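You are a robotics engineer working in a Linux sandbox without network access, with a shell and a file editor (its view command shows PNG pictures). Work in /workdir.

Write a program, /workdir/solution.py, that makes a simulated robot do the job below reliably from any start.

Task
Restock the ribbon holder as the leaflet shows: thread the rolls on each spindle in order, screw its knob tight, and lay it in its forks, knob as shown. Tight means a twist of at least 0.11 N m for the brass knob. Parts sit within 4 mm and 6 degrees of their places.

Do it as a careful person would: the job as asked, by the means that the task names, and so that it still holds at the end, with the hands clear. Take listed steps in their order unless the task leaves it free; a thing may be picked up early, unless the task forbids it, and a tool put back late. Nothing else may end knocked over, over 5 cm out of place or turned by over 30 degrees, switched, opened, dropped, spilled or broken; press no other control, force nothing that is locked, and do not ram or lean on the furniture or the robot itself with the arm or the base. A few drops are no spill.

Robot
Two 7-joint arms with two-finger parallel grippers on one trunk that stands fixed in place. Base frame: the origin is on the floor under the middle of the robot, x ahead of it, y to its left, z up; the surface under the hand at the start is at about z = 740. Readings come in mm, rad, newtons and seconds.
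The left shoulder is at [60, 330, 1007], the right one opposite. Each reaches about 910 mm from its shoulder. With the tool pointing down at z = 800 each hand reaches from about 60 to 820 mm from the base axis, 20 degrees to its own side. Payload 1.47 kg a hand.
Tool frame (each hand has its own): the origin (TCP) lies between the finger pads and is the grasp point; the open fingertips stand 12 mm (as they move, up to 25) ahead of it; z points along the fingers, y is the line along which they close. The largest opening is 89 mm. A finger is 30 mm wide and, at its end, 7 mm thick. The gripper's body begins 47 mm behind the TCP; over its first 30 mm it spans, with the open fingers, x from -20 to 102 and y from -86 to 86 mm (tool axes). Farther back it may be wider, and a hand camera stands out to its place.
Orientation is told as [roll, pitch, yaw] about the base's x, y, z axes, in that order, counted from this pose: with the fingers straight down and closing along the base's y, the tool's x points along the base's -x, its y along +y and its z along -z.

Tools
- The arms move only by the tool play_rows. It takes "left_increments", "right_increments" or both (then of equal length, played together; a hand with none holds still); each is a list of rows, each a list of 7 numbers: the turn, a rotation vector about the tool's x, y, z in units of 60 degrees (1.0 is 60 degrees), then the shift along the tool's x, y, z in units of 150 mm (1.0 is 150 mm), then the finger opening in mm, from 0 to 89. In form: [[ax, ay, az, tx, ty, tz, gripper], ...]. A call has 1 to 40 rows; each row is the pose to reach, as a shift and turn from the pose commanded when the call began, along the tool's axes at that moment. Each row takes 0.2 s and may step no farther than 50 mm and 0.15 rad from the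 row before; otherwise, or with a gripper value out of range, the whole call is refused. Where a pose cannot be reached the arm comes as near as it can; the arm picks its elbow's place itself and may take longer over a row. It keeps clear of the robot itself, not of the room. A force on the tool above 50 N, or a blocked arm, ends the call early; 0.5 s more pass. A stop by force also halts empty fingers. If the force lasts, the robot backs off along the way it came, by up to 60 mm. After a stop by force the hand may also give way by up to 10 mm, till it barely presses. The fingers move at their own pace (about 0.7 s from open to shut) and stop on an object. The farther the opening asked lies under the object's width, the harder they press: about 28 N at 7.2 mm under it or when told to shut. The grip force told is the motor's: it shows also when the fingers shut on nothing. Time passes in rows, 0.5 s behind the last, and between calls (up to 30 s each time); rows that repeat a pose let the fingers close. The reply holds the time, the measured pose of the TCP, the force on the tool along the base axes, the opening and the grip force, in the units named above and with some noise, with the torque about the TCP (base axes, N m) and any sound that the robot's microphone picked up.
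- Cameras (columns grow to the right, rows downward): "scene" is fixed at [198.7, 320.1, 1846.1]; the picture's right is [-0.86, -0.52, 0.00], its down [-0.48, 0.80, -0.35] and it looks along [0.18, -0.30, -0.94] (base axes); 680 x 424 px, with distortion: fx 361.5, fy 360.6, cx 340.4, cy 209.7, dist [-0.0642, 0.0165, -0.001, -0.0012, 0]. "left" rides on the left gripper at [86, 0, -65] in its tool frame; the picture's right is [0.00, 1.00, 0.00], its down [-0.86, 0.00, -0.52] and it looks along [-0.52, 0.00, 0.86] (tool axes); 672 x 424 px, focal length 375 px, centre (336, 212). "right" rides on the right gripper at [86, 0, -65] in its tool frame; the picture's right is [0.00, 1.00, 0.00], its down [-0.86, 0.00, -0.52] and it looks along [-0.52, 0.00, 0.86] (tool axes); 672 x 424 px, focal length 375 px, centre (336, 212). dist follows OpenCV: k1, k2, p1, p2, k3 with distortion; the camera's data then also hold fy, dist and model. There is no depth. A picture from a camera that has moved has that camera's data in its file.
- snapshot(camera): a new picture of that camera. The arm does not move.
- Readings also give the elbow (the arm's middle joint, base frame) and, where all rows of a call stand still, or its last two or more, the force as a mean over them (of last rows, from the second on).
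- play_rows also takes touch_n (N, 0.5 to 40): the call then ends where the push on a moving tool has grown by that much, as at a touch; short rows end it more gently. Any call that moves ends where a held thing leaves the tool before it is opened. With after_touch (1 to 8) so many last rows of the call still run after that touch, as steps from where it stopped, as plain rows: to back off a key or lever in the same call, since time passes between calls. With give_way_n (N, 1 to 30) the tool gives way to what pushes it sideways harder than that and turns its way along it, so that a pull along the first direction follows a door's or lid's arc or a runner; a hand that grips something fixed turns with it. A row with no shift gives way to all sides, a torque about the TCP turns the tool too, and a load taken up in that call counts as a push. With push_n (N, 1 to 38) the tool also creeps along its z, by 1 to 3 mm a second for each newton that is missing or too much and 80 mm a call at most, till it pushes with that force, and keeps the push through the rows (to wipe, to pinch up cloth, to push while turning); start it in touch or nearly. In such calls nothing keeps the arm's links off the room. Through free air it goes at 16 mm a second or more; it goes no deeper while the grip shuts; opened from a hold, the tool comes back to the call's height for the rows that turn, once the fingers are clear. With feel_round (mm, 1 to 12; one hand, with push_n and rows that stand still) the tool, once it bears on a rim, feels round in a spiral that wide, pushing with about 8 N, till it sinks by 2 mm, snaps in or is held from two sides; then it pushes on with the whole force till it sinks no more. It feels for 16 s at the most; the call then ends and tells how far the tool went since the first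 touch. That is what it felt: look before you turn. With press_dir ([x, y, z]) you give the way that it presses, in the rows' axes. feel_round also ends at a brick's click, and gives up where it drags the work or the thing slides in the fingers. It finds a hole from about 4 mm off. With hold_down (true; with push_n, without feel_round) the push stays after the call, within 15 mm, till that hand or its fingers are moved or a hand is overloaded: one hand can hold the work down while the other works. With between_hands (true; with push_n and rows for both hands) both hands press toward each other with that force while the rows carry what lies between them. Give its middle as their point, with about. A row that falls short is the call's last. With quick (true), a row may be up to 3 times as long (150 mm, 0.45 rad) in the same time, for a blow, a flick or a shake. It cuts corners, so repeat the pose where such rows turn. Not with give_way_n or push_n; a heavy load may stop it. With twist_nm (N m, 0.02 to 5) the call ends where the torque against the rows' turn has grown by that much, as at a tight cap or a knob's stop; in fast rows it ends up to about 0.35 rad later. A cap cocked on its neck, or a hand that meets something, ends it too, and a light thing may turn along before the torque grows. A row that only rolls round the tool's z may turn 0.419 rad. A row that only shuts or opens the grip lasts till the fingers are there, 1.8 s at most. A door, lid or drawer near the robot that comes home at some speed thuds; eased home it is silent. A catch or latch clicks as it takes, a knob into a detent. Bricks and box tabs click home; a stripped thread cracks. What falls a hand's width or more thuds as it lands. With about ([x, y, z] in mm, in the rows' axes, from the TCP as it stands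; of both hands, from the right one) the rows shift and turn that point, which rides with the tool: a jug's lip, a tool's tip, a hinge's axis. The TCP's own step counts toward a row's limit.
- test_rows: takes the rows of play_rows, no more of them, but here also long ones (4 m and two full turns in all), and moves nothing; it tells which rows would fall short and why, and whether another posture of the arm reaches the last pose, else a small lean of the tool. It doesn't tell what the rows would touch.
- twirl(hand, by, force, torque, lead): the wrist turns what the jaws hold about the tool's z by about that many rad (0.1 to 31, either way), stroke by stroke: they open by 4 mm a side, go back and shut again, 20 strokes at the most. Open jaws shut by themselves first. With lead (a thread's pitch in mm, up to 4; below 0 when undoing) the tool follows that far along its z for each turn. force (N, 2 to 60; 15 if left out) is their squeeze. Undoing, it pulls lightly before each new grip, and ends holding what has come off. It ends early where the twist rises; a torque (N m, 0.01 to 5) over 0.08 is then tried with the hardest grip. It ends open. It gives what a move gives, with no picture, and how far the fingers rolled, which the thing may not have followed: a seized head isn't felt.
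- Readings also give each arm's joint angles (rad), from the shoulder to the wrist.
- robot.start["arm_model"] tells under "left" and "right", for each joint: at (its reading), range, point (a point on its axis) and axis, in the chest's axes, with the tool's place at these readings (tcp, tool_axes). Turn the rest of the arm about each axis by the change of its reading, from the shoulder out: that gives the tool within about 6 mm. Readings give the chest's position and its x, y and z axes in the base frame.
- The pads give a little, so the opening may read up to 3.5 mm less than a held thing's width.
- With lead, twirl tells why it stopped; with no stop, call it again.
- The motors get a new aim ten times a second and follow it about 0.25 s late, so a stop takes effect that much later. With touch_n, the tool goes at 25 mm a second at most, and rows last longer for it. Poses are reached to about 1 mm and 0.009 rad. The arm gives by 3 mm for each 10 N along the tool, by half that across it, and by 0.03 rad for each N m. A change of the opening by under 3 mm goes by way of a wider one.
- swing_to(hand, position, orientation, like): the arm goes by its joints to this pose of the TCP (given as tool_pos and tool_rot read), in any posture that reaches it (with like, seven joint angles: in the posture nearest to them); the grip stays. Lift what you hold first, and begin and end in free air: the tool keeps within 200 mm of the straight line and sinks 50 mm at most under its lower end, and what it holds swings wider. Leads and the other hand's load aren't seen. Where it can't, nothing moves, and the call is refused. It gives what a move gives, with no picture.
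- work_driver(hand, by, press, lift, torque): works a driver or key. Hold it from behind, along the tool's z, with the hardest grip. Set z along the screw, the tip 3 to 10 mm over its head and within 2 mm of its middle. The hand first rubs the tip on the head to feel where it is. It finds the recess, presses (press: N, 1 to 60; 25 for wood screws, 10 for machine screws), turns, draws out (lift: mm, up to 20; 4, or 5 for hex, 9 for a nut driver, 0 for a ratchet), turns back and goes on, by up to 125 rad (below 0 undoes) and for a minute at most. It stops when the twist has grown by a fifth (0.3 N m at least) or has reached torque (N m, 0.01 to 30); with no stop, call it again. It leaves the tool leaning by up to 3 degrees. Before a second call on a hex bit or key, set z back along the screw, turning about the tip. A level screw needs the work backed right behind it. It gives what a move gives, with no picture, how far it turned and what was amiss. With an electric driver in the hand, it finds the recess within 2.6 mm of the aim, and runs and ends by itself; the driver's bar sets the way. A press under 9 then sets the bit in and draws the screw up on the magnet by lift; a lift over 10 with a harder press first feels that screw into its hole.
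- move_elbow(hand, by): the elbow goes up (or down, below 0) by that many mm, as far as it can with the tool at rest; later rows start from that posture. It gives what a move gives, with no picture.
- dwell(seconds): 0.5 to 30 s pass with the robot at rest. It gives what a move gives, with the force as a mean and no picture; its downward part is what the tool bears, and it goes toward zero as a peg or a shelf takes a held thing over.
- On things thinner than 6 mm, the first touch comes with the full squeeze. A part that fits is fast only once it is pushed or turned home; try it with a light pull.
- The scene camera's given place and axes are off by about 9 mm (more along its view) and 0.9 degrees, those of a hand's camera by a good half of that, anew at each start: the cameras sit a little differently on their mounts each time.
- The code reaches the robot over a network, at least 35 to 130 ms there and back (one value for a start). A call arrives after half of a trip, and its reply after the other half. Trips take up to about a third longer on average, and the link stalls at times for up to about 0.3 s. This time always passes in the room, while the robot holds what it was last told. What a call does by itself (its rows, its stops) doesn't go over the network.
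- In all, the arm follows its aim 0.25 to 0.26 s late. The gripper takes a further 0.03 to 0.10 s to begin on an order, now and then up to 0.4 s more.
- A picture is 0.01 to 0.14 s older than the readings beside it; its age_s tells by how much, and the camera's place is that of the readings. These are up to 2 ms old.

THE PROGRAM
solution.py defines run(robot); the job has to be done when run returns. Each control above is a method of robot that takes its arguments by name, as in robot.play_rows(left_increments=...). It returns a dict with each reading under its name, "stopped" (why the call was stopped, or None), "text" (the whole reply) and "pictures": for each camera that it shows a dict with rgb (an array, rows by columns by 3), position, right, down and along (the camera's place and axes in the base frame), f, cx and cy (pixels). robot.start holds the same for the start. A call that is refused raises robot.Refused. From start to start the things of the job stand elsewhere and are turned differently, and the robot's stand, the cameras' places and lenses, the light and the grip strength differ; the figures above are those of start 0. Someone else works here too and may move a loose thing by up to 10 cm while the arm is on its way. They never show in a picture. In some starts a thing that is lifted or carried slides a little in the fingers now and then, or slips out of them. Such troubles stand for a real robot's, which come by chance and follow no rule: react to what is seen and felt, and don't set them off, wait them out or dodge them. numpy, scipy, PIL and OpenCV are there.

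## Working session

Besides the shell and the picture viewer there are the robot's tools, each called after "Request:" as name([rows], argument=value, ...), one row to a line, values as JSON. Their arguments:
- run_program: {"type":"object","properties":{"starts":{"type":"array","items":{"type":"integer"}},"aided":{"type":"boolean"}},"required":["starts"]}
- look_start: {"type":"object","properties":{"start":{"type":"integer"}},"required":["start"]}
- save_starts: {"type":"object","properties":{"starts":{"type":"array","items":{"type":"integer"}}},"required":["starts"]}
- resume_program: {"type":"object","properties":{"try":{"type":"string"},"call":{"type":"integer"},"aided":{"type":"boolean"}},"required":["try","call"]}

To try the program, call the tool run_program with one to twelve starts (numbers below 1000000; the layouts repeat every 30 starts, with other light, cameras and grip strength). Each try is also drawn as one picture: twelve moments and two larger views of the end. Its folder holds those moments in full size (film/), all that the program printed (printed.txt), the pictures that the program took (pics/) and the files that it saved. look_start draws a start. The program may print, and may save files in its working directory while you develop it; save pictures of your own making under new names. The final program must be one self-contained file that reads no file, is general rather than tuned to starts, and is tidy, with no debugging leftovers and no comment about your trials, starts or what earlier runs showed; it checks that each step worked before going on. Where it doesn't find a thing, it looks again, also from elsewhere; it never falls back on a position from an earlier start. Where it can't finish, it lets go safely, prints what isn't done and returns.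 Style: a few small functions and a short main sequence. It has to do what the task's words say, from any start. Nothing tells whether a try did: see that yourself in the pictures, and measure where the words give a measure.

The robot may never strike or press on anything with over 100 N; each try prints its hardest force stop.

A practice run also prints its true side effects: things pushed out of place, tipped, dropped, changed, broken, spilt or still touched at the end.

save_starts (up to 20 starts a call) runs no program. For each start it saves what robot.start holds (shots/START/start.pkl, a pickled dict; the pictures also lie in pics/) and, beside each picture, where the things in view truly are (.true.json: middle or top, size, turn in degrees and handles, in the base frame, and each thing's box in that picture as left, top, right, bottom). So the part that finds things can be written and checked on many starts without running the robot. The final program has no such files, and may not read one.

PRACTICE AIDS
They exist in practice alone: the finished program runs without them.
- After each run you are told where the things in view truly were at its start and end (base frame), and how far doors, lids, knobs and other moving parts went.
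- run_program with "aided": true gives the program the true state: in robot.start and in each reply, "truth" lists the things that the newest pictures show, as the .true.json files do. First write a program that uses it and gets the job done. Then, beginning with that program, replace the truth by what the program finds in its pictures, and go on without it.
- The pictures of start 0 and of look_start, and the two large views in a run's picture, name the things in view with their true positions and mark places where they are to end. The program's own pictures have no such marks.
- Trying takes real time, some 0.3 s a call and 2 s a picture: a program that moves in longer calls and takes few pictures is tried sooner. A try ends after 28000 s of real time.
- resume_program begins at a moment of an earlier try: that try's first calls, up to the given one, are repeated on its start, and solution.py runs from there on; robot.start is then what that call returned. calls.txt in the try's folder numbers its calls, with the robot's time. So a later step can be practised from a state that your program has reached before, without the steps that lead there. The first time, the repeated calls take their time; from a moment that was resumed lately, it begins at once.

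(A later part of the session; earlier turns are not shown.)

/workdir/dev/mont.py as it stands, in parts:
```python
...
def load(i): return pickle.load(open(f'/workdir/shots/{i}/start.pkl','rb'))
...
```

View /workdir/dev/m1.png

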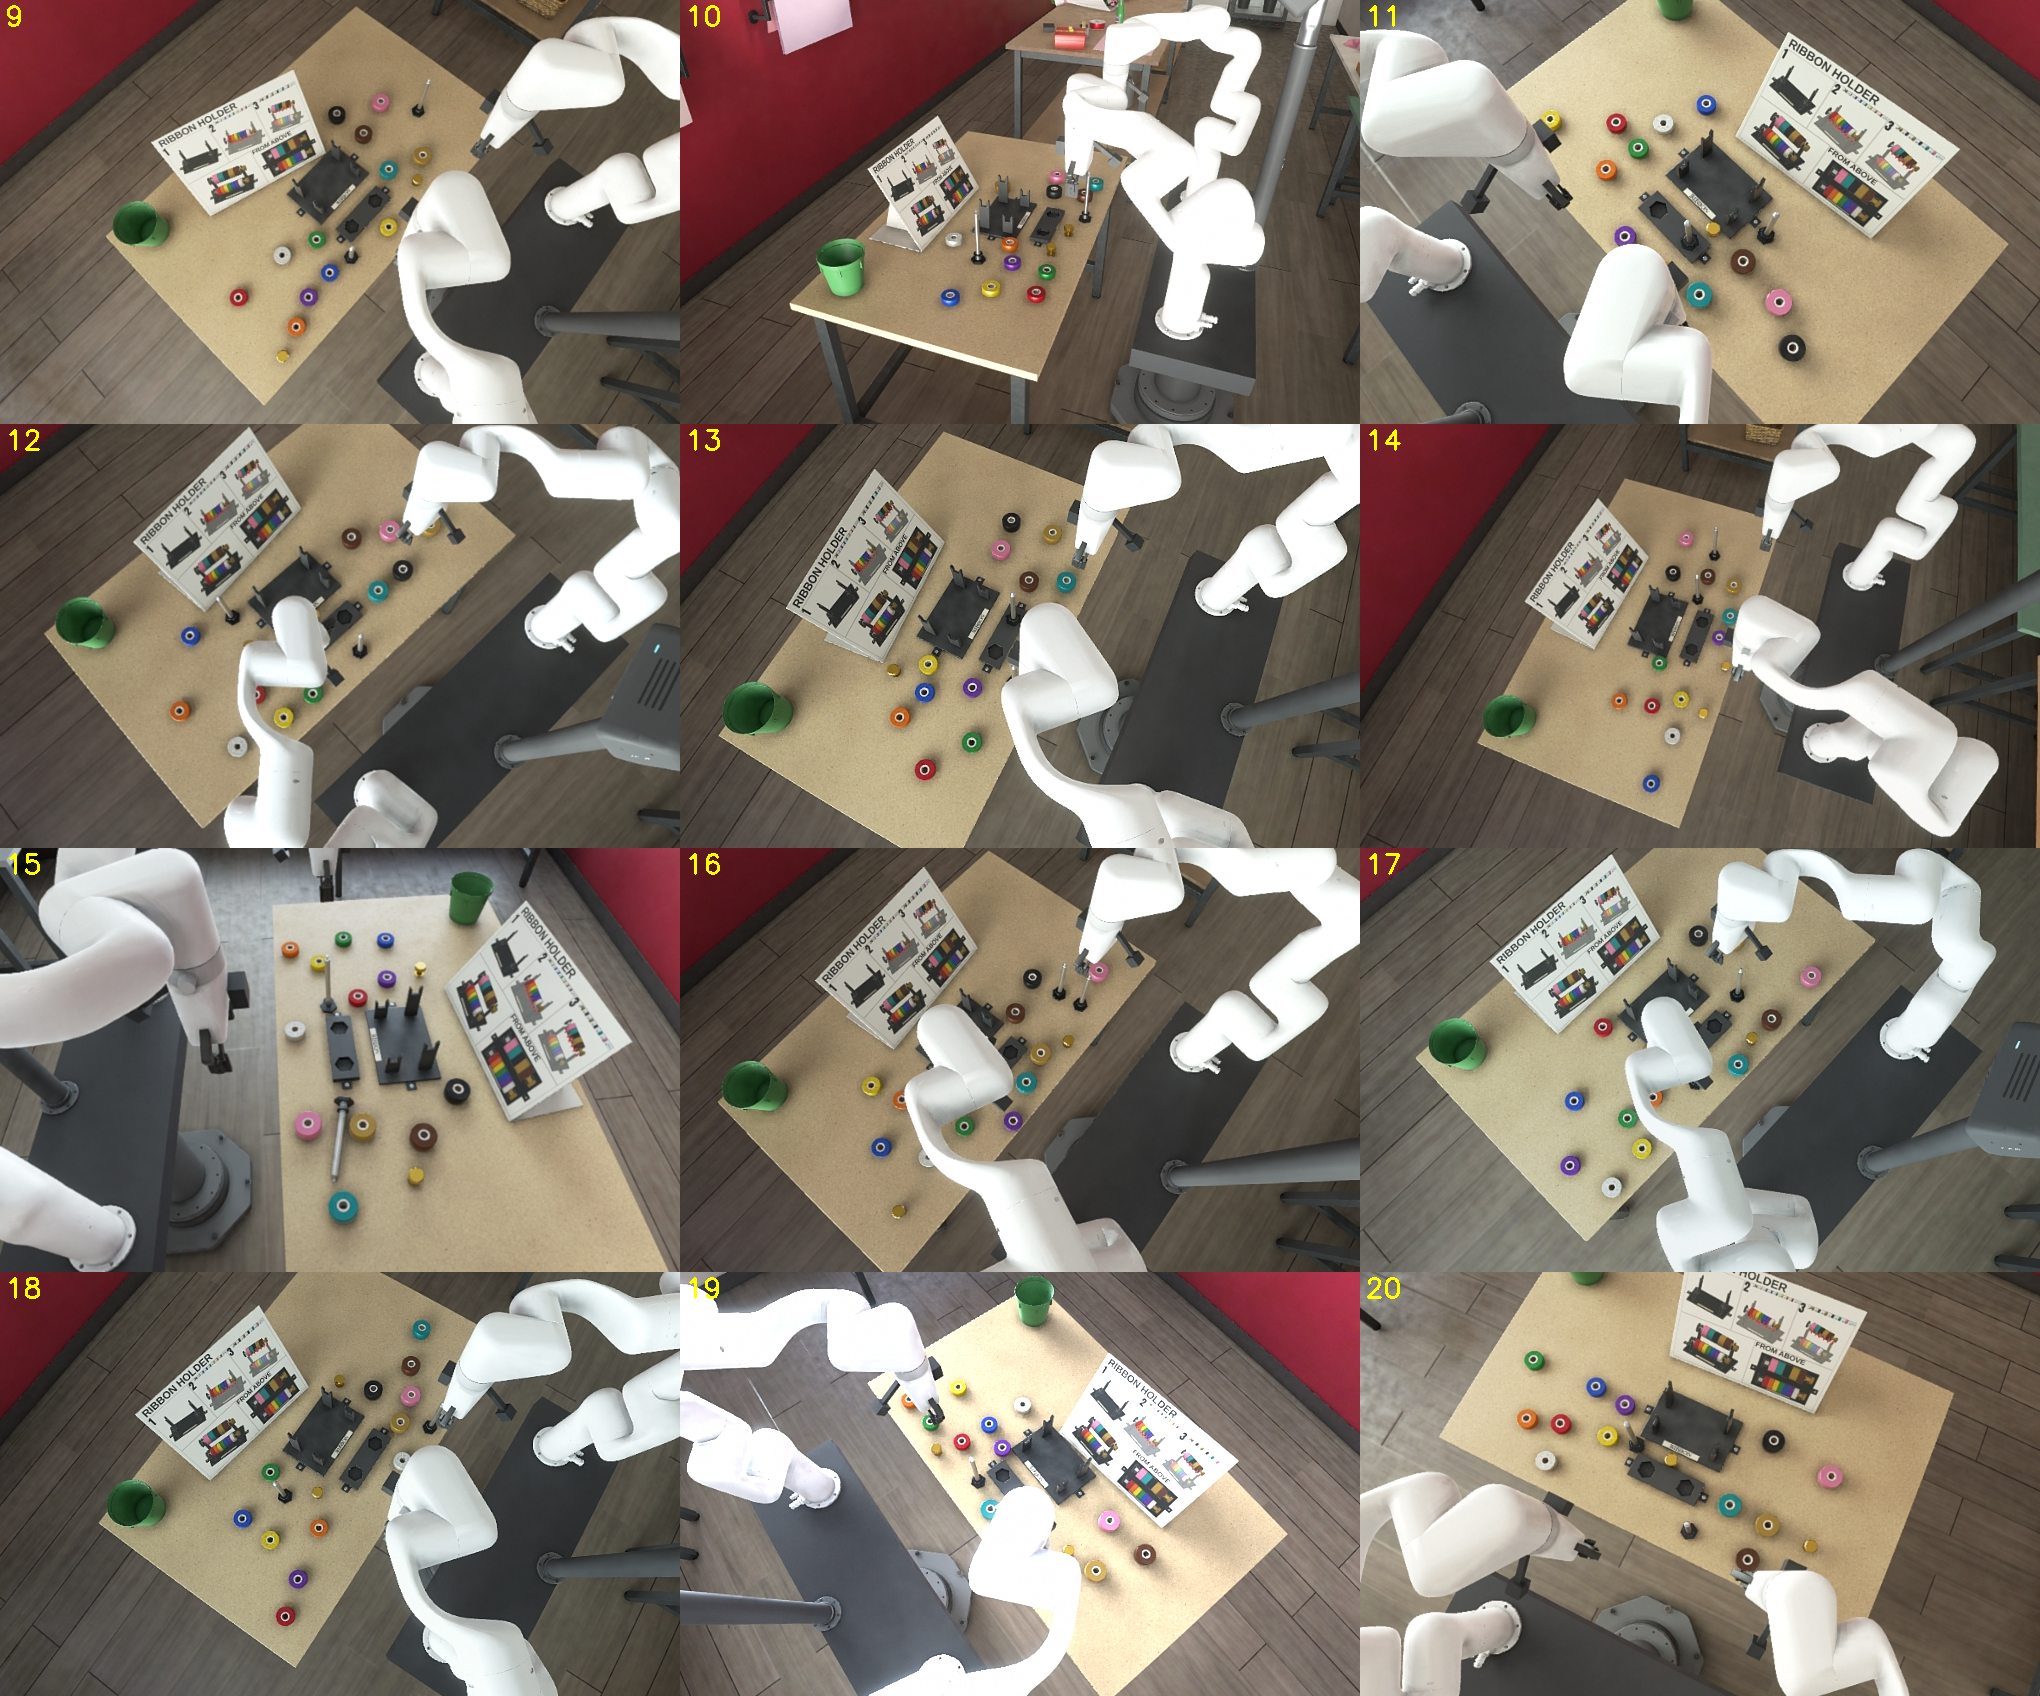

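View /workdir/dev/m2.png

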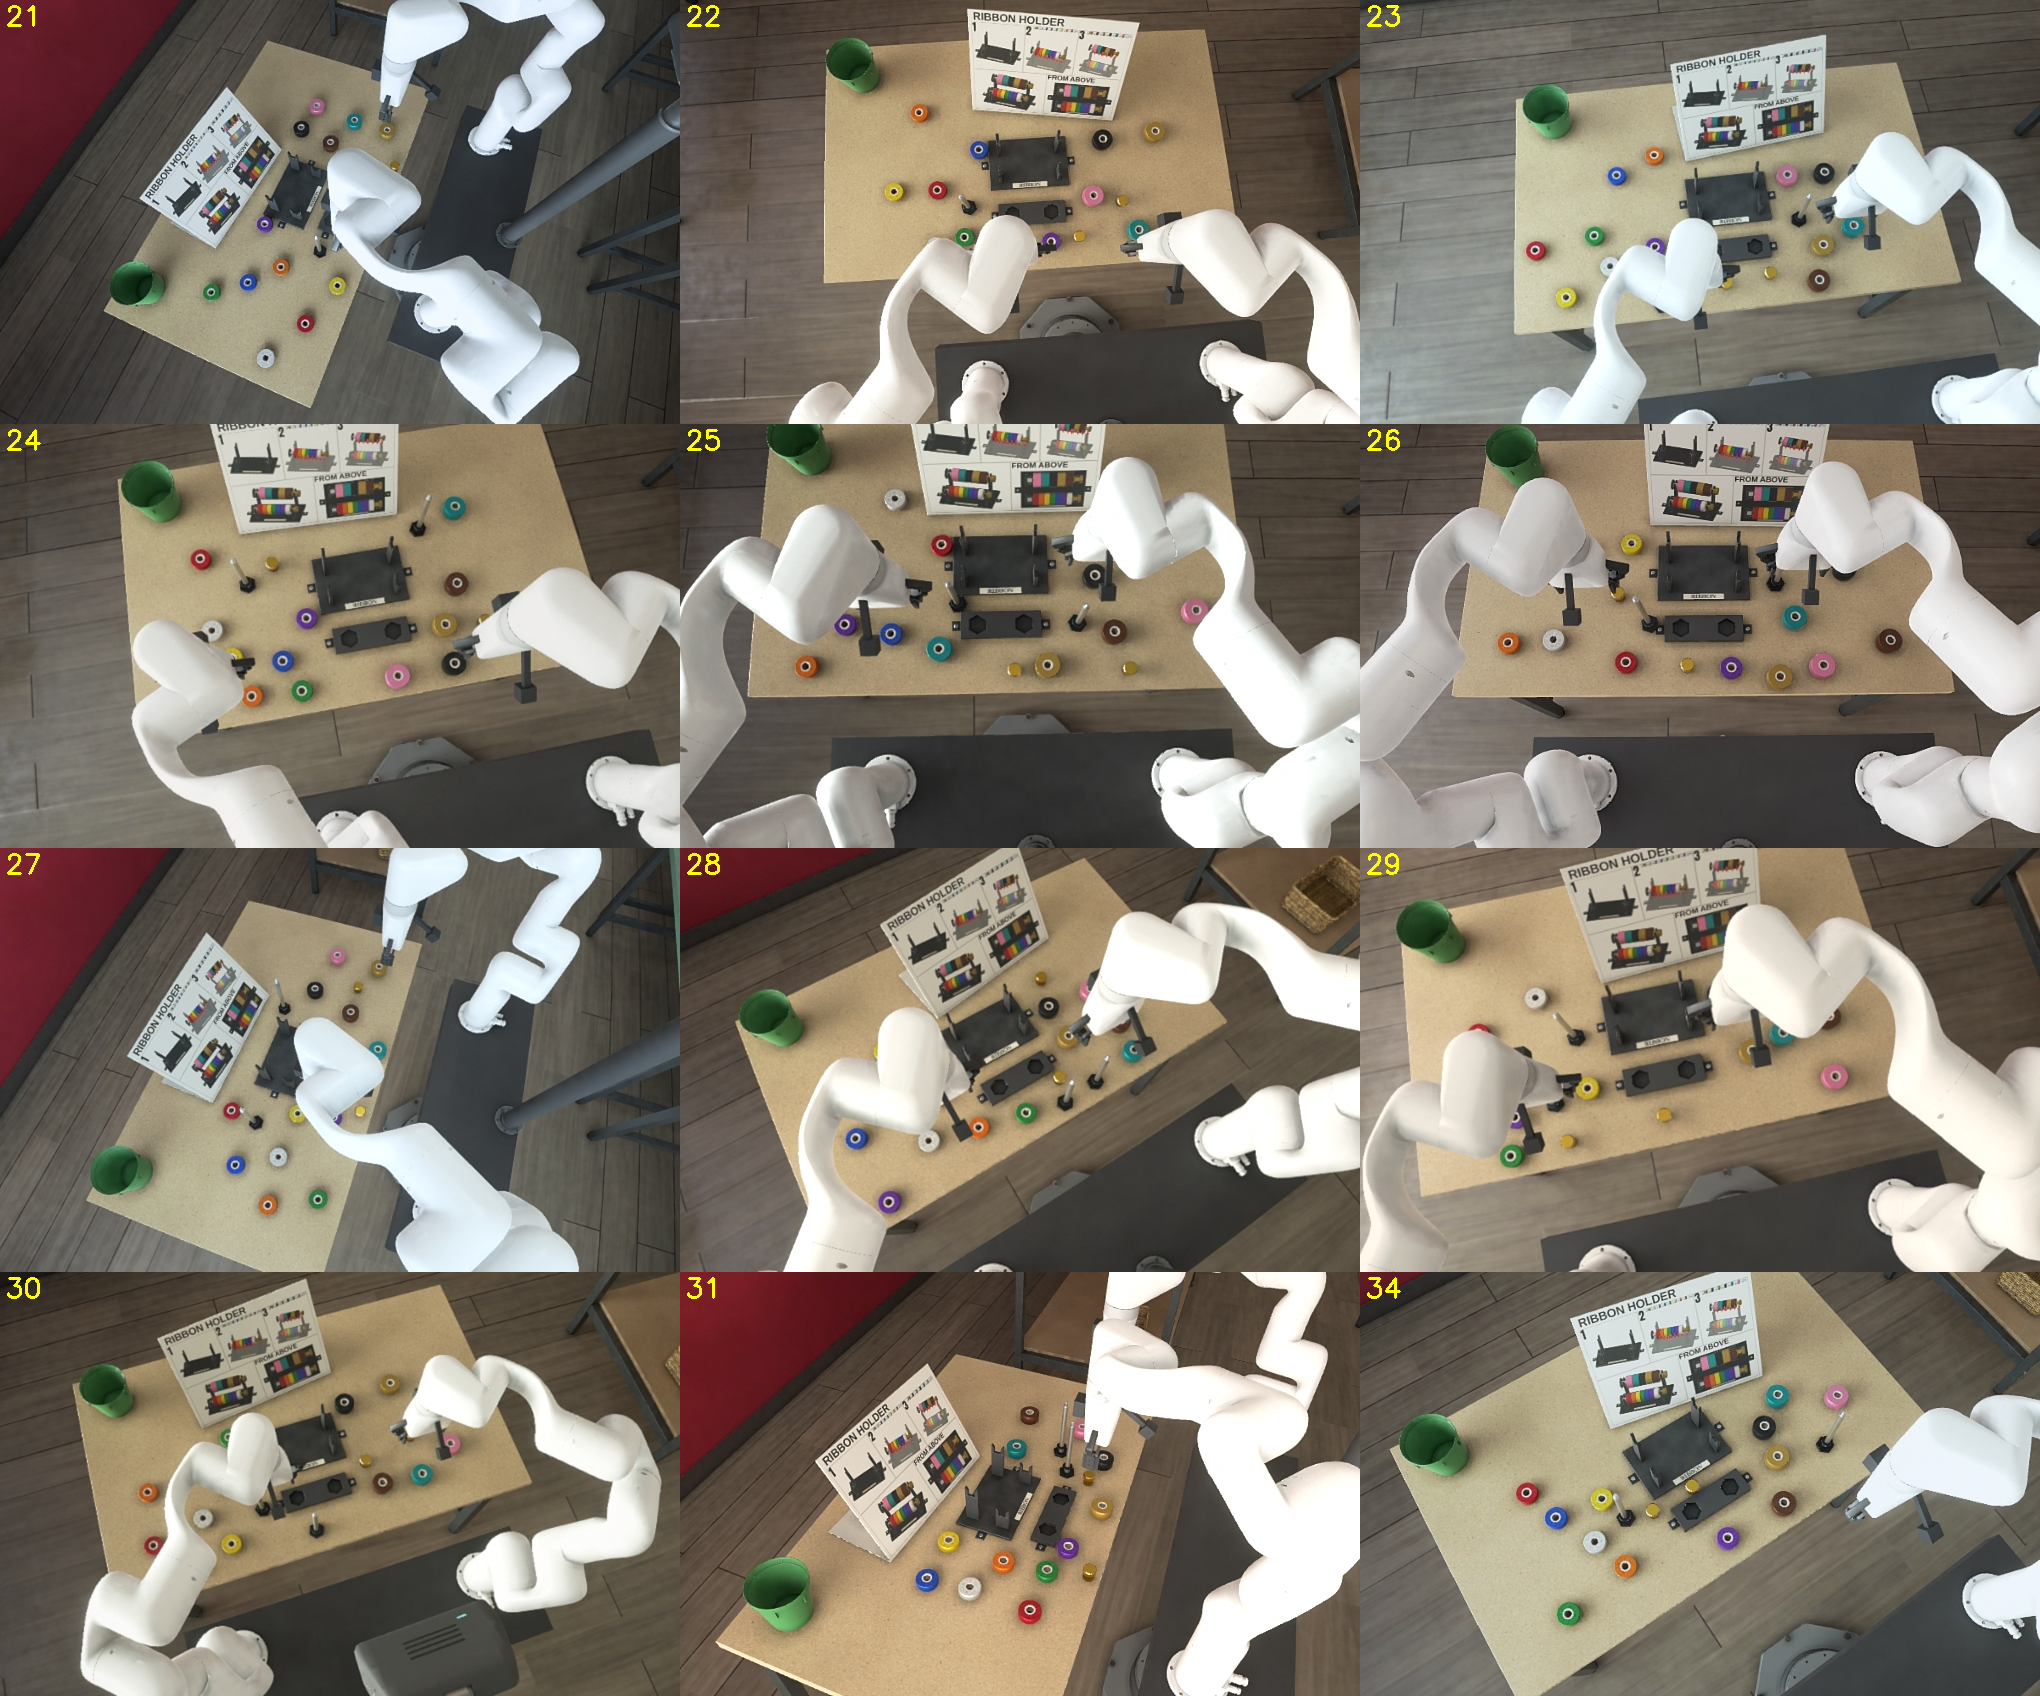

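```bash
cd /workdir; python3 - <<'E'
import json,pickle,numpy as np
for i in range(30):
    th={}
    for c in ['scene','left','right']:
        for t in json.load(open(f'shots/{i}/pics/000_{c}.true.json'))['things']:
            th[(t['name'],tuple(t['centre']))]=t
    print(i,[(t['name'][:6],t['centre'],t['yaw'],t['tilt']) for t in th.values() if 'roll' not in t['name']], [t for t in th.values() if 'roll' in t['name'] and (t['tilt'] or t['foot_top_z'][0]!=740)])
E
cat > solution.py <<'E'
import numpy as np
from scipy.spatial.transform import Rotation as Rot
R0=np.diag([-1.,1,-1])
def run(robot):
    st=robot.start
    def pose(h): return np.array(st[h+'_tool_pos']), Rot.from_euler('xyz',st[h+'_tool_rot']).as_matrix()@R0
    def go(h,p,rpy,g=89):
        nonlocal st
        p0,Ra=pose(h); R=Rot.from_euler('xyz',rpy).as_matrix()@R0
        d=Ra.T@(np.array(p)-p0); w=Rot.from_matrix(Ra.T@R).as_rotvec()
        n=int(max(np.linalg.norm(d)/40,np.linalg.norm(w)/.13))+1
        rows=[[*(w*k/n/np.radians(60)),*(d*k/n/150),g] for k in range(1,n+1)]
        st=robot.play_rows(**{h+'_increments':rows+[rows[-1]]})
        print(st['text'], list(st['pictures']))
    print([m for m in dir(robot) if not m.startswith('_')])
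    go('right',[350,-400,1100],[0,0,0])
    go('left',[600,50,1050],[0,0,0])
    r=robot.snapshot(camera='left'); print(r.keys(), r['text'])
    go('left',[720,50,1030],[0,-0.3,0])
    robot.snapshot(camera='left')
    go('left',[550,50,950],[0,0,0])
    robot.snapshot(camera='left')
    go('left',[550,50,900],[0,0.5,0])
    robot.snapshot(camera='left')
    robot.snapshot(camera='scene')
E
```

```text
0 [('silver', [420.0, 174.0, 831.0], -72.0, 0), ('silver', [317.0, 51.0, 831.0], -171.0, 0), ('brass ', [463.0, -140.0, 756.0], 121.0, 0), ('brass ', [499.0, -291.0, 756.0], 2.0, 0)] []
1 [('silver', [528.0, -222.0, 831.0], 88.0, 0), ('silver', [488.0, -149.0, 831.0], 20.0, 0), ('brass ', [338.0, 166.0, 756.0], 48.0, 0), ('brass ', [422.0, -133.0, 756.0], 39.0, 0)] []
2 [('silver', [679.0, 425.0, 831.0], 24.0, 0), ('silver', [420.0, 176.0, 831.0], 143.0, 0), ('brass ', [676.0, 304.0, 756.0], 66.0, 0), ('brass ', [401.0, -50.0, 756.0], 155.0, 0)] []
3 [('silver', [801.0, -91.0, 831.0], 124.0, 0), ('silver', [439.0, -226.0, 831.0], -82.0, 0), ('brass ', [588.0, 480.0, 756.0], -16.0, 0), ('brass ', [577.0, -119.0, 756.0], -174.0, 0)] []
4 [('silver', [694.0, 263.0, 831.0], 86.0, 0), ('silver', [582.0, -251.0, 831.0], 20.0, 0), ('brass ', [669.0, 202.0, 756.0], -157.0, 0), ('brass ', [668.0, 91.0, 756.0], 66.0, 0)] []
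5 [('silver', [505.0, 93.0, 831.0], -170.0, 0), ('silver', [377.0, -117.0, 831.0], 88.0, 0), ('brass ', [642.0, 205.0, 756.0], -2.0, 0), ('brass ', [529.0, -104.0, 756.0], 59.0, 0)] []
6 [('silver', [671.0, 153.0, 831.0], 5.0, 0), ('silver', [363.0, 4.0, 831.0], -35.0, 0), ('brass ', [343.0, 73.0, 756.0], 60.0, 0), ('brass ', [340.0, -184.0, 756.0], -7.0, 0)] []
7 [('silver', [443.0, 359.0, 831.0], -22.0, 0), ('silver', [566.0, 281.0, 831.0], 108.0, 0), ('brass ', [480.0, 424.0, 756.0], -109.0, 0), ('brass ', [441.0, -61.0, 756.0], 21.0, 0)] []
8 [('silver', [410.0, -220.0, 831.0], -143.0, 0), ('silver', [434.0, -423.0, 831.0], 146.0, 0), ('brass ', [575.0, -47.0, 756.0], 157.0, 0), ('brass ', [440.0, -45.0, 756.0], -42.0, 0)] []
9 [('silver', [459.0, 247.0, 831.0], -172.0, 0), ('silver', [621.0, -278.0, 831.0], -130.0, 0), ('brass ', [413.0, 585.0, 756.0], 64.0, 0), ('brass ', [465.0, -74.0, 756.0], -120.0, 0)] []
10 [('silver', [665.0, 264.0, 831.0], -10.0, 0), ('silver', [414.0, -64.0, 831.0], 124.0, 0), ('brass ', [444.0, 40.0, 756.0], -96.0, 0), ('brass ', [467.0, 157.0, 756.0], 94.0, 0)] []
11 [('silver', [663.0, -147.0, 831.0], 62.0, 0), ('silver', [520.0, -35.0, 835.0], -90.0, 0), ('brass ', [580.0, -53.0, 756.0], -66.0, 0), ('brass ', [384.0, -136.0, 756.0], -100.0, 0)] []
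12 [('silver', [371.0, 100.0, 831.0], 54.0, 0), ('silver', [688.0, 293.0, 831.0], -134.0, 0), ('brass ', [585.0, 314.0, 756.0], 171.0, 0), ('brass ', [530.0, 124.0, 756.0], -58.0, 0)] []
13 [('silver', [484.0, 178.0, 831.0], 168.0, 0), ('silver', [570.0, 15.0, 835.0], -90.0, 0), ('brass ', [792.0, 299.0, 756.0], -143.0, 0), ('brass ', [477.0, -67.0, 756.0], 24.0, 0)] []
14 [('silver', [619.0, -21.0, 831.0], 5.0, 0), ('silver', [622.0, -223.0, 831.0], -22.0, 0), ('brass ', [457.0, 372.0, 756.0], -126.0, 0), ('brass ', [438.0, 196.0, 756.0], 57.0, 0)] []
15 [('silver', [551.0, 209.0, 831.0], -164.0, 0), ('silver', [536.0, -174.0, 753.0], 164.0, 95), ('brass ', [819.0, 307.0, 756.0], -60.0, 0), ('brass ', [681.0, -277.0, 756.0], -108.0, 0)] []
16 [('silver', [480.0, -229.0, 831.0], -145.0, 0), ('silver', [407.0, -242.0, 831.0], -7.0, 0), ('brass ', [410.0, 533.0, 756.0], 167.0, 0), ('brass ', [361.0, -116.0, 756.0], -98.0, 0)] []
17 [('silver', [490.0, -102.0, 831.0], 111.0, 0), ('silver', [397.0, 168.0, 831.0], 67.0, 0), ('brass ', [367.0, -29.0, 756.0], 91.0, 0), ('brass ', [552.0, 199.0, 756.0], 156.0, 0)] []
18 [('silver', [657.0, 244.0, 831.0], 88.0, 0), ('silver', [410.0, -174.0, 831.0], -68.0, 0), ('brass ', [579.0, 186.0, 756.0], -16.0, 0), ('brass ', [723.0, -147.0, 756.0], -29.0, 0)] []
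19 [('silver', [453.0, 58.0, 831.0], 75.0, 0), ('silver', [439.0, -244.0, 831.0], 47.0, 0), ('brass ', [409.0, 214.0, 756.0], 58.0, 0), ('brass ', [529.0, -268.0, 756.0], 94.0, 0)] []
20 [('silver', [619.0, 230.0, 831.0], 179.0, 0), ('silver', [476.0, 9.0, 831.0], 90.0, 0), ('brass ', [617.0, 127.0, 756.0], 33.0, 0), ('brass ', [570.0, -277.0, 756.0], 44.0, 0)] []
21 [('silver', [464.0, 282.0, 831.0], -165.0, 0), ('silver', [385.0, 140.0, 831.0], 162.0, 0), ('brass ', [337.0, -93.0, 756.0], -34.0, 0), ('brass ', [388.0, -25.0, 756.0], -87.0, 0)] []
22 [('silver', [401.0, 280.0, 831.0], 117.0, 0), ('silver', [550.0, 349.0, 831.0], -79.0, 0), ('brass ', [444.0, 43.0, 756.0], -54.0, 0), ('brass ', [536.0, -89.0, 756.0], -19.0, 0)] []
23 [('silver', [587.0, -19.0, 831.0], 84.0, 0), ('silver', [392.0, 379.0, 831.0], 61.0, 0), ('brass ', [440.0, 86.0, 756.0], 99.0, 0), ('brass ', [427.0, 206.0, 756.0], 54.0, 0)] []
24 [('silver', [708.0, 456.0, 831.0], -91.0, 0), ('silver', [782.0, -7.0, 831.0], -121.0, 0), ('brass ', [746.0, 384.0, 756.0], 98.0, 0), ('brass ', [502.0, -114.0, 756.0], -177.0, 0)] []
25 [('silver', [473.0, 172.0, 831.0], -123.0, 0), ('silver', [420.0, -111.0, 831.0], 170.0, 0), ('brass ', [309.0, 40.0, 756.0], -129.0, 0), ('brass ', [307.0, -226.0, 756.0], 48.0, 0)] []
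26 [('silver', [433.0, 208.0, 833.0], 40.0, 5), ('silver', [539.0, -111.0, 831.0], 178.0, 0), ('brass ', [507.0, 278.0, 756.0], -32.0, 0), ('brass ', [325.0, 109.0, 756.0], -118.0, 0)] []
27 [('silver', [640.0, 247.0, 831.0], -52.0, 0), ('silver', [702.0, -152.0, 831.0], 88.0, 0), ('brass ', [347.0, 119.0, 756.0], 157.0, 0), ('brass ', [483.0, -305.0, 756.0], 74.0, 0)] []
28 [('silver', [349.0, -50.0, 831.0], 173.0, 0), ('silver', [355.0, -150.0, 831.0], -96.0, 0), ('brass ', [410.0, -71.0, 756.0], 40.0, 0), ('brass ', [689.0, -191.0, 756.0], 37.0, 0)] []
29 [('silver', [459.0, 383.0, 831.0], 39.0, 0), ('silver', [607.0, 309.0, 831.0], 99.0, 0), ('brass ', [362.0, 362.0, 756.0], 97.0, 0), ('brass ', [375.0, 137.0, 756.0], 113.0, 0)] []
```

Request:
run_program(starts=[3], aided=true)

```text
start 3: the program ran to its end; ended at 10 s after 10 calls; force stops 0; side effects: none; picture: runs/004_start3/film.png
truly, at the start (base frame, mm): silver spindle middle [801.0, -91.0, 831.0], turned 124.0 degrees; narrow ribbon roll middle [475.0, 154.0, 750.0], turned -78.0 degrees; narrow ribbon roll middle [492.0, 336.0, 750.0], turned -84.0 degrees; narrow ribbon roll middle [598.0, 321.0, 750.0], turned 102.0 degrees; narrow ribbon roll middle [480.0, 245.0, 750.0], turned -103.0 degrees; narrow ribbon roll middle [701.0, 338.0, 750.0], turned 60.0 degrees; narrow ribbon roll middle [649.0, 224.0, 750.0], turned -75.0 degrees; narrow ribbon roll middle [735.0, 439.0, 750.0], turned -84.0 degrees; silver spindle middle [439.0, -226.0, 831.0], turned -82.0 degrees; wide ribbon roll middle [665.0, -322.0, 754.0], turned -150.0 degrees; wide ribbon roll middle [476.0, -27.0, 754.0], turned 39.0 degrees; wide ribbon roll middle [524.0, -373.0, 754.0], turned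 -81.0 degrees; wide ribbon roll middle [537.0, -236.0, 754.0], turned 5.0 degrees; wide ribbon roll middle [734.0, -210.0, 754.0], turned 146.0 degrees; brass knob middle [588.0, 480.0, 756.0], turned -16.0 degrees; brass knob middle [577.0, -119.0, 756.0], turned -174.0 degrees
truly, at the end (base frame, mm): silver spindle middle [801.0, -91.0, 831.0], turned 124.0 degrees; narrow ribbon roll middle [475.0, 154.0, 750.0], turned -78.0 degrees; narrow ribbon roll middle [492.0, 336.0, 750.0], turned -84.0 degrees; narrow ribbon roll middle [598.0, 321.0, 750.0], turned 102.0 degrees; narrow ribbon roll middle [480.0, 245.0, 750.0], turned -103.0 degrees; narrow ribbon roll middle [701.0, 338.0, 750.0], turned 60.0 degrees; narrow ribbon roll middle [649.0, 224.0, 750.0], turned -75.0 degrees; narrow ribbon roll middle [735.0, 439.0, 750.0], turned -84.0 degrees; silver spindle middle [439.0, -226.0, 831.0], turned -82.0 degrees; wide ribbon roll middle [665.0, -322.0, 754.0], turned -150.0 degrees; wide ribbon roll middle [476.0, -27.0, 754.0], turned 39.0 degrees; wide ribbon roll middle [524.0, -373.0, 754.0], turned -81.0 degrees; wide ribbon roll middle [537.0, -236.0, 754.0], turned 5.0 degrees; wide ribbon roll middle [734.0, -210.0, 754.0], turned 146.0 degrees; brass knob middle [588.0, 480.0, 756.0], turned -16.0 degrees; brass knob middle [577.0, -119.0, 756.0], turned -174.0 degrees
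about the tool's z of: [0.349, -6.109]
chest position: [0.0, -0.1, 1007.0]
chest axes: [[1.0, -0.0001, 0.0], [0.0001, 1.0, 0.0], [0.0, 0.0, 1.0]] []
dict_keys(['stopped', 'text', 'taken', 'truth', 'pictures']) taken
t: 6.0
left_tool_pos: [718.5, 49.3, 1029.0]
left_tool_rot: [-0.002, -0.302, 0.002]
left_force: [0.5, -0.1, 0.0]
left_wrist_torque: [0.01, -0.04, -0.02]
left_finger_gap: 88.8
left_finger_force: 0.0
left_joint angles: [0.74, 0.752, -0.572, 0.965, 0.293, 1.223, -2.845]
left_elbow: [254.6, 195.2, 1192.6]
right_tool_pos: [348.6, -400.2, 1098.9]
right_tool_rot: [0.0, 0.0, 0.0]
right_force: [0.3, -0.8, 0.0]
right_wrist_torque: [-0.01, 0.01, 0.0]
right_finger_gap: 89.0
right_finger_force: 0.1
right_joint angles: [1.07, -1.004, -0.696, 2.15, -0.592, 1.82, -2.658]
right_elbow: [-20.9, -544.6, 1197.9]
left joints allow a turn about the tool's z of: [0.175, -6.109]
chest position: [0.0, -0.1, 1007.0]
chest axes: [[1.0, 0.0, 0.0], [0.0, 1.0, 0.0], [0.0, 0.0, 1.0]] []
t: 7.9
left_tool_pos: [549.3, 49.0, 949.7]
left_tool_rot: [0.002, 0.0, 0.0]
left_force: [-1.0, 0.6, -0.9]
left_wrist_torque: [0.0, -0.02, 0.0]
left_finger_gap: 88.8
left_finger_force: 0.0
left_joint angles: [1.023, 0.384, -0.595, 1.662, 0.229, 1.166, -2.772]
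left_elbow: [163.2, 217.8, 1262.2]
right_tool_pos: [348.7, -400.1, 1098.8]
right_tool_rot: [0.0, 0.0, 0.0]
right_force: [0.4, -0.1, -0.6]
right_wrist_torque: [0.05, -0.02, 0.01]
right_finger_gap: 89.0
right_finger_force: 0.1
right_joint angles: [1.07, -1.004, -0.695, 2.15, -0.592, 1.82, -2.658]
right_elbow: [-20.9, -544.6, 1197.9]
left joints allow a turn about the tool's z of: [0.349, -6.283]
chest position: [0.0, -0.1, 1007.0]
chest axes: [[1.0, 0.0, 0.0], [0.0, 1.0, 0.0], [0.0, 0.0, 1.0]] []
t: 9.6
left_tool_pos: [551.1, 50.5, 899.2]
left_tool_rot: [0.005, 0.501, 0.0]
left_force: [0.1, -0.4, 0.3]
left_wrist_torque: [0.02, 0.02, 0.02]
left_finger_gap: 88.8
left_finger_force: 0.0
left_joint angles: [0.648, 0.871, -0.422, 0.991, 0.464, 1.819, -2.855]
left_elbow: [276.5, 193.8, 1156.4]
right_tool_pos: [348.7, -400.2, 1098.8]
right_tool_rot: [0.0, 0.0, 0.0]
right_force: [0.1, 0.3, -0.4]
right_wrist_torque: [0.03, -0.02, 0.01]
right_finger_gap: 89.0
right_finger_force: 0.1
right_joint angles: [1.07, -1.004, -0.696, 2.15, -0.592, 1.82, -2.658]
right_elbow: [-20.9, -544.6, 1197.9]
left joints allow a turn about the tool's z of: [0.175, -6.109]
chest position: [0.0, -0.1, 1007.0]
chest axes: [[1.0, 0.0, 0.0], [0.0, 1.0, 0.0], [0.0, 0.0, 1.0]] []
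```

```bash
cd /workdir; ls -R runs/004_start3; head -30 runs/004_start3/printed.txt; cat runs/004_start3/calls.txt; python3 - <<'E'
import cv2,glob,numpy as np
fs=sorted(glob.glob('runs/004_start3/pics/*left.png'))
print(fs)
ims=[cv2.resize(cv2.imread(f),None,fx=1.5,fy=1.5,interpolation=cv2.INTER_CUBIC) for f in fs[-4:]]
cv2.imwrite('dev/m1.png',np.vstack([np.hstack(ims[:2]),np.hstack(ims[2:])]))
E
```

```text
runs/004_start3:
calls.txt
film
film.png
pics
printed.txt
solution.py

runs/004_start3/film:
00_0s.png
01_0s.png
02_6s.png
03_6s.png
04_6s.png
05_6s.png
06_10s.png
07_10s.png
08_10s.png
09_10s.png
10_10s.png
11_10s.png

runs/004_start3/pics:
000_left.json
000_left.png
000_right.json
000_right.png
000_scene.json
000_scene.png
003_left.json
003_left.png
006_left.json
006_left.png
008_left.json
008_left.png
010_left.json
010_left.png
011_scene.json
011_scene.png
['Refused', 'start']
t: 1.8
left_tool_pos: [355.1, 165.1, 1111.0]
left_tool_rot: [0.0, 0.0, 0.0]
left_force: [-0.3, -0.1, -0.1]
left_wrist_torque: [-0.01, 0.01, 0.0]
left_finger_gap: 88.8
left_finger_force: 0.0
left_joint angles: [1.065, -0.513, -0.4, 2.063, -0.192, 1.559, -2.428]
left_elbow: [29.2, 432.2, 1286.2]
right_tool_pos: [348.5, -400.6, 1098.8]
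right_tool_rot: [0.0, -0.001, 0.0]
right_force: [0.3, -0.6, 0.3]
right_wrist_torque: [-0.01, 0.0, 0.01]
right_finger_gap: 89.0
right_finger_force: 0.0
right_joint angles: [1.07, -1.005, -0.696, 2.15, -0.593, 1.82, -2.658]
right_elbow: [-20.9, -544.6, 1197.9]
right joints allow a turn about the tool's z of: [6.283, -1.222]
chest position: [0.0, -0.1, 1007.0]
chest axes: [[1.0, -0.0001, 0.0], [0.0001, 1.0, 0.0], [0.0, 0.0, 1.0]] []
t: 4.2
left_tool_pos: [600.7, 52.0, 1051.9]
left_tool_rot: [0.0, 0.0, -0.002]
left_force: [-0.3, -0.1, -0.6]
left_wrist_torque: [0.0, 0.02, 0.04]
left_finger_gap: 88.8
left_finger_force: 0.0
left_joint angles: [0.819, 0.546, -0.543, 1.122, 0.272, 1.541, -2.808]
left_elbow: [213.4, 210.4, 1233.9]
1 1.8 s play_rows
2 4.2 s play_rows
3 4.2 s snapshot
4 6.0 s play_rows
5 6.1 s snapshot
6 7.9 s play_rows
7 8.0 s snapshot
8 9.6 s play_rows
9 9.7 s snapshot
10 9.8 s snapshot
['runs/004_start3/pics/000_left.png', 'runs/004_start3/pics/003_left.png', 'runs/004_start3/pics/006_left.png', 'runs/004_start3/pics/008_left.png', 'runs/004_start3/pics/010_left.png']
```

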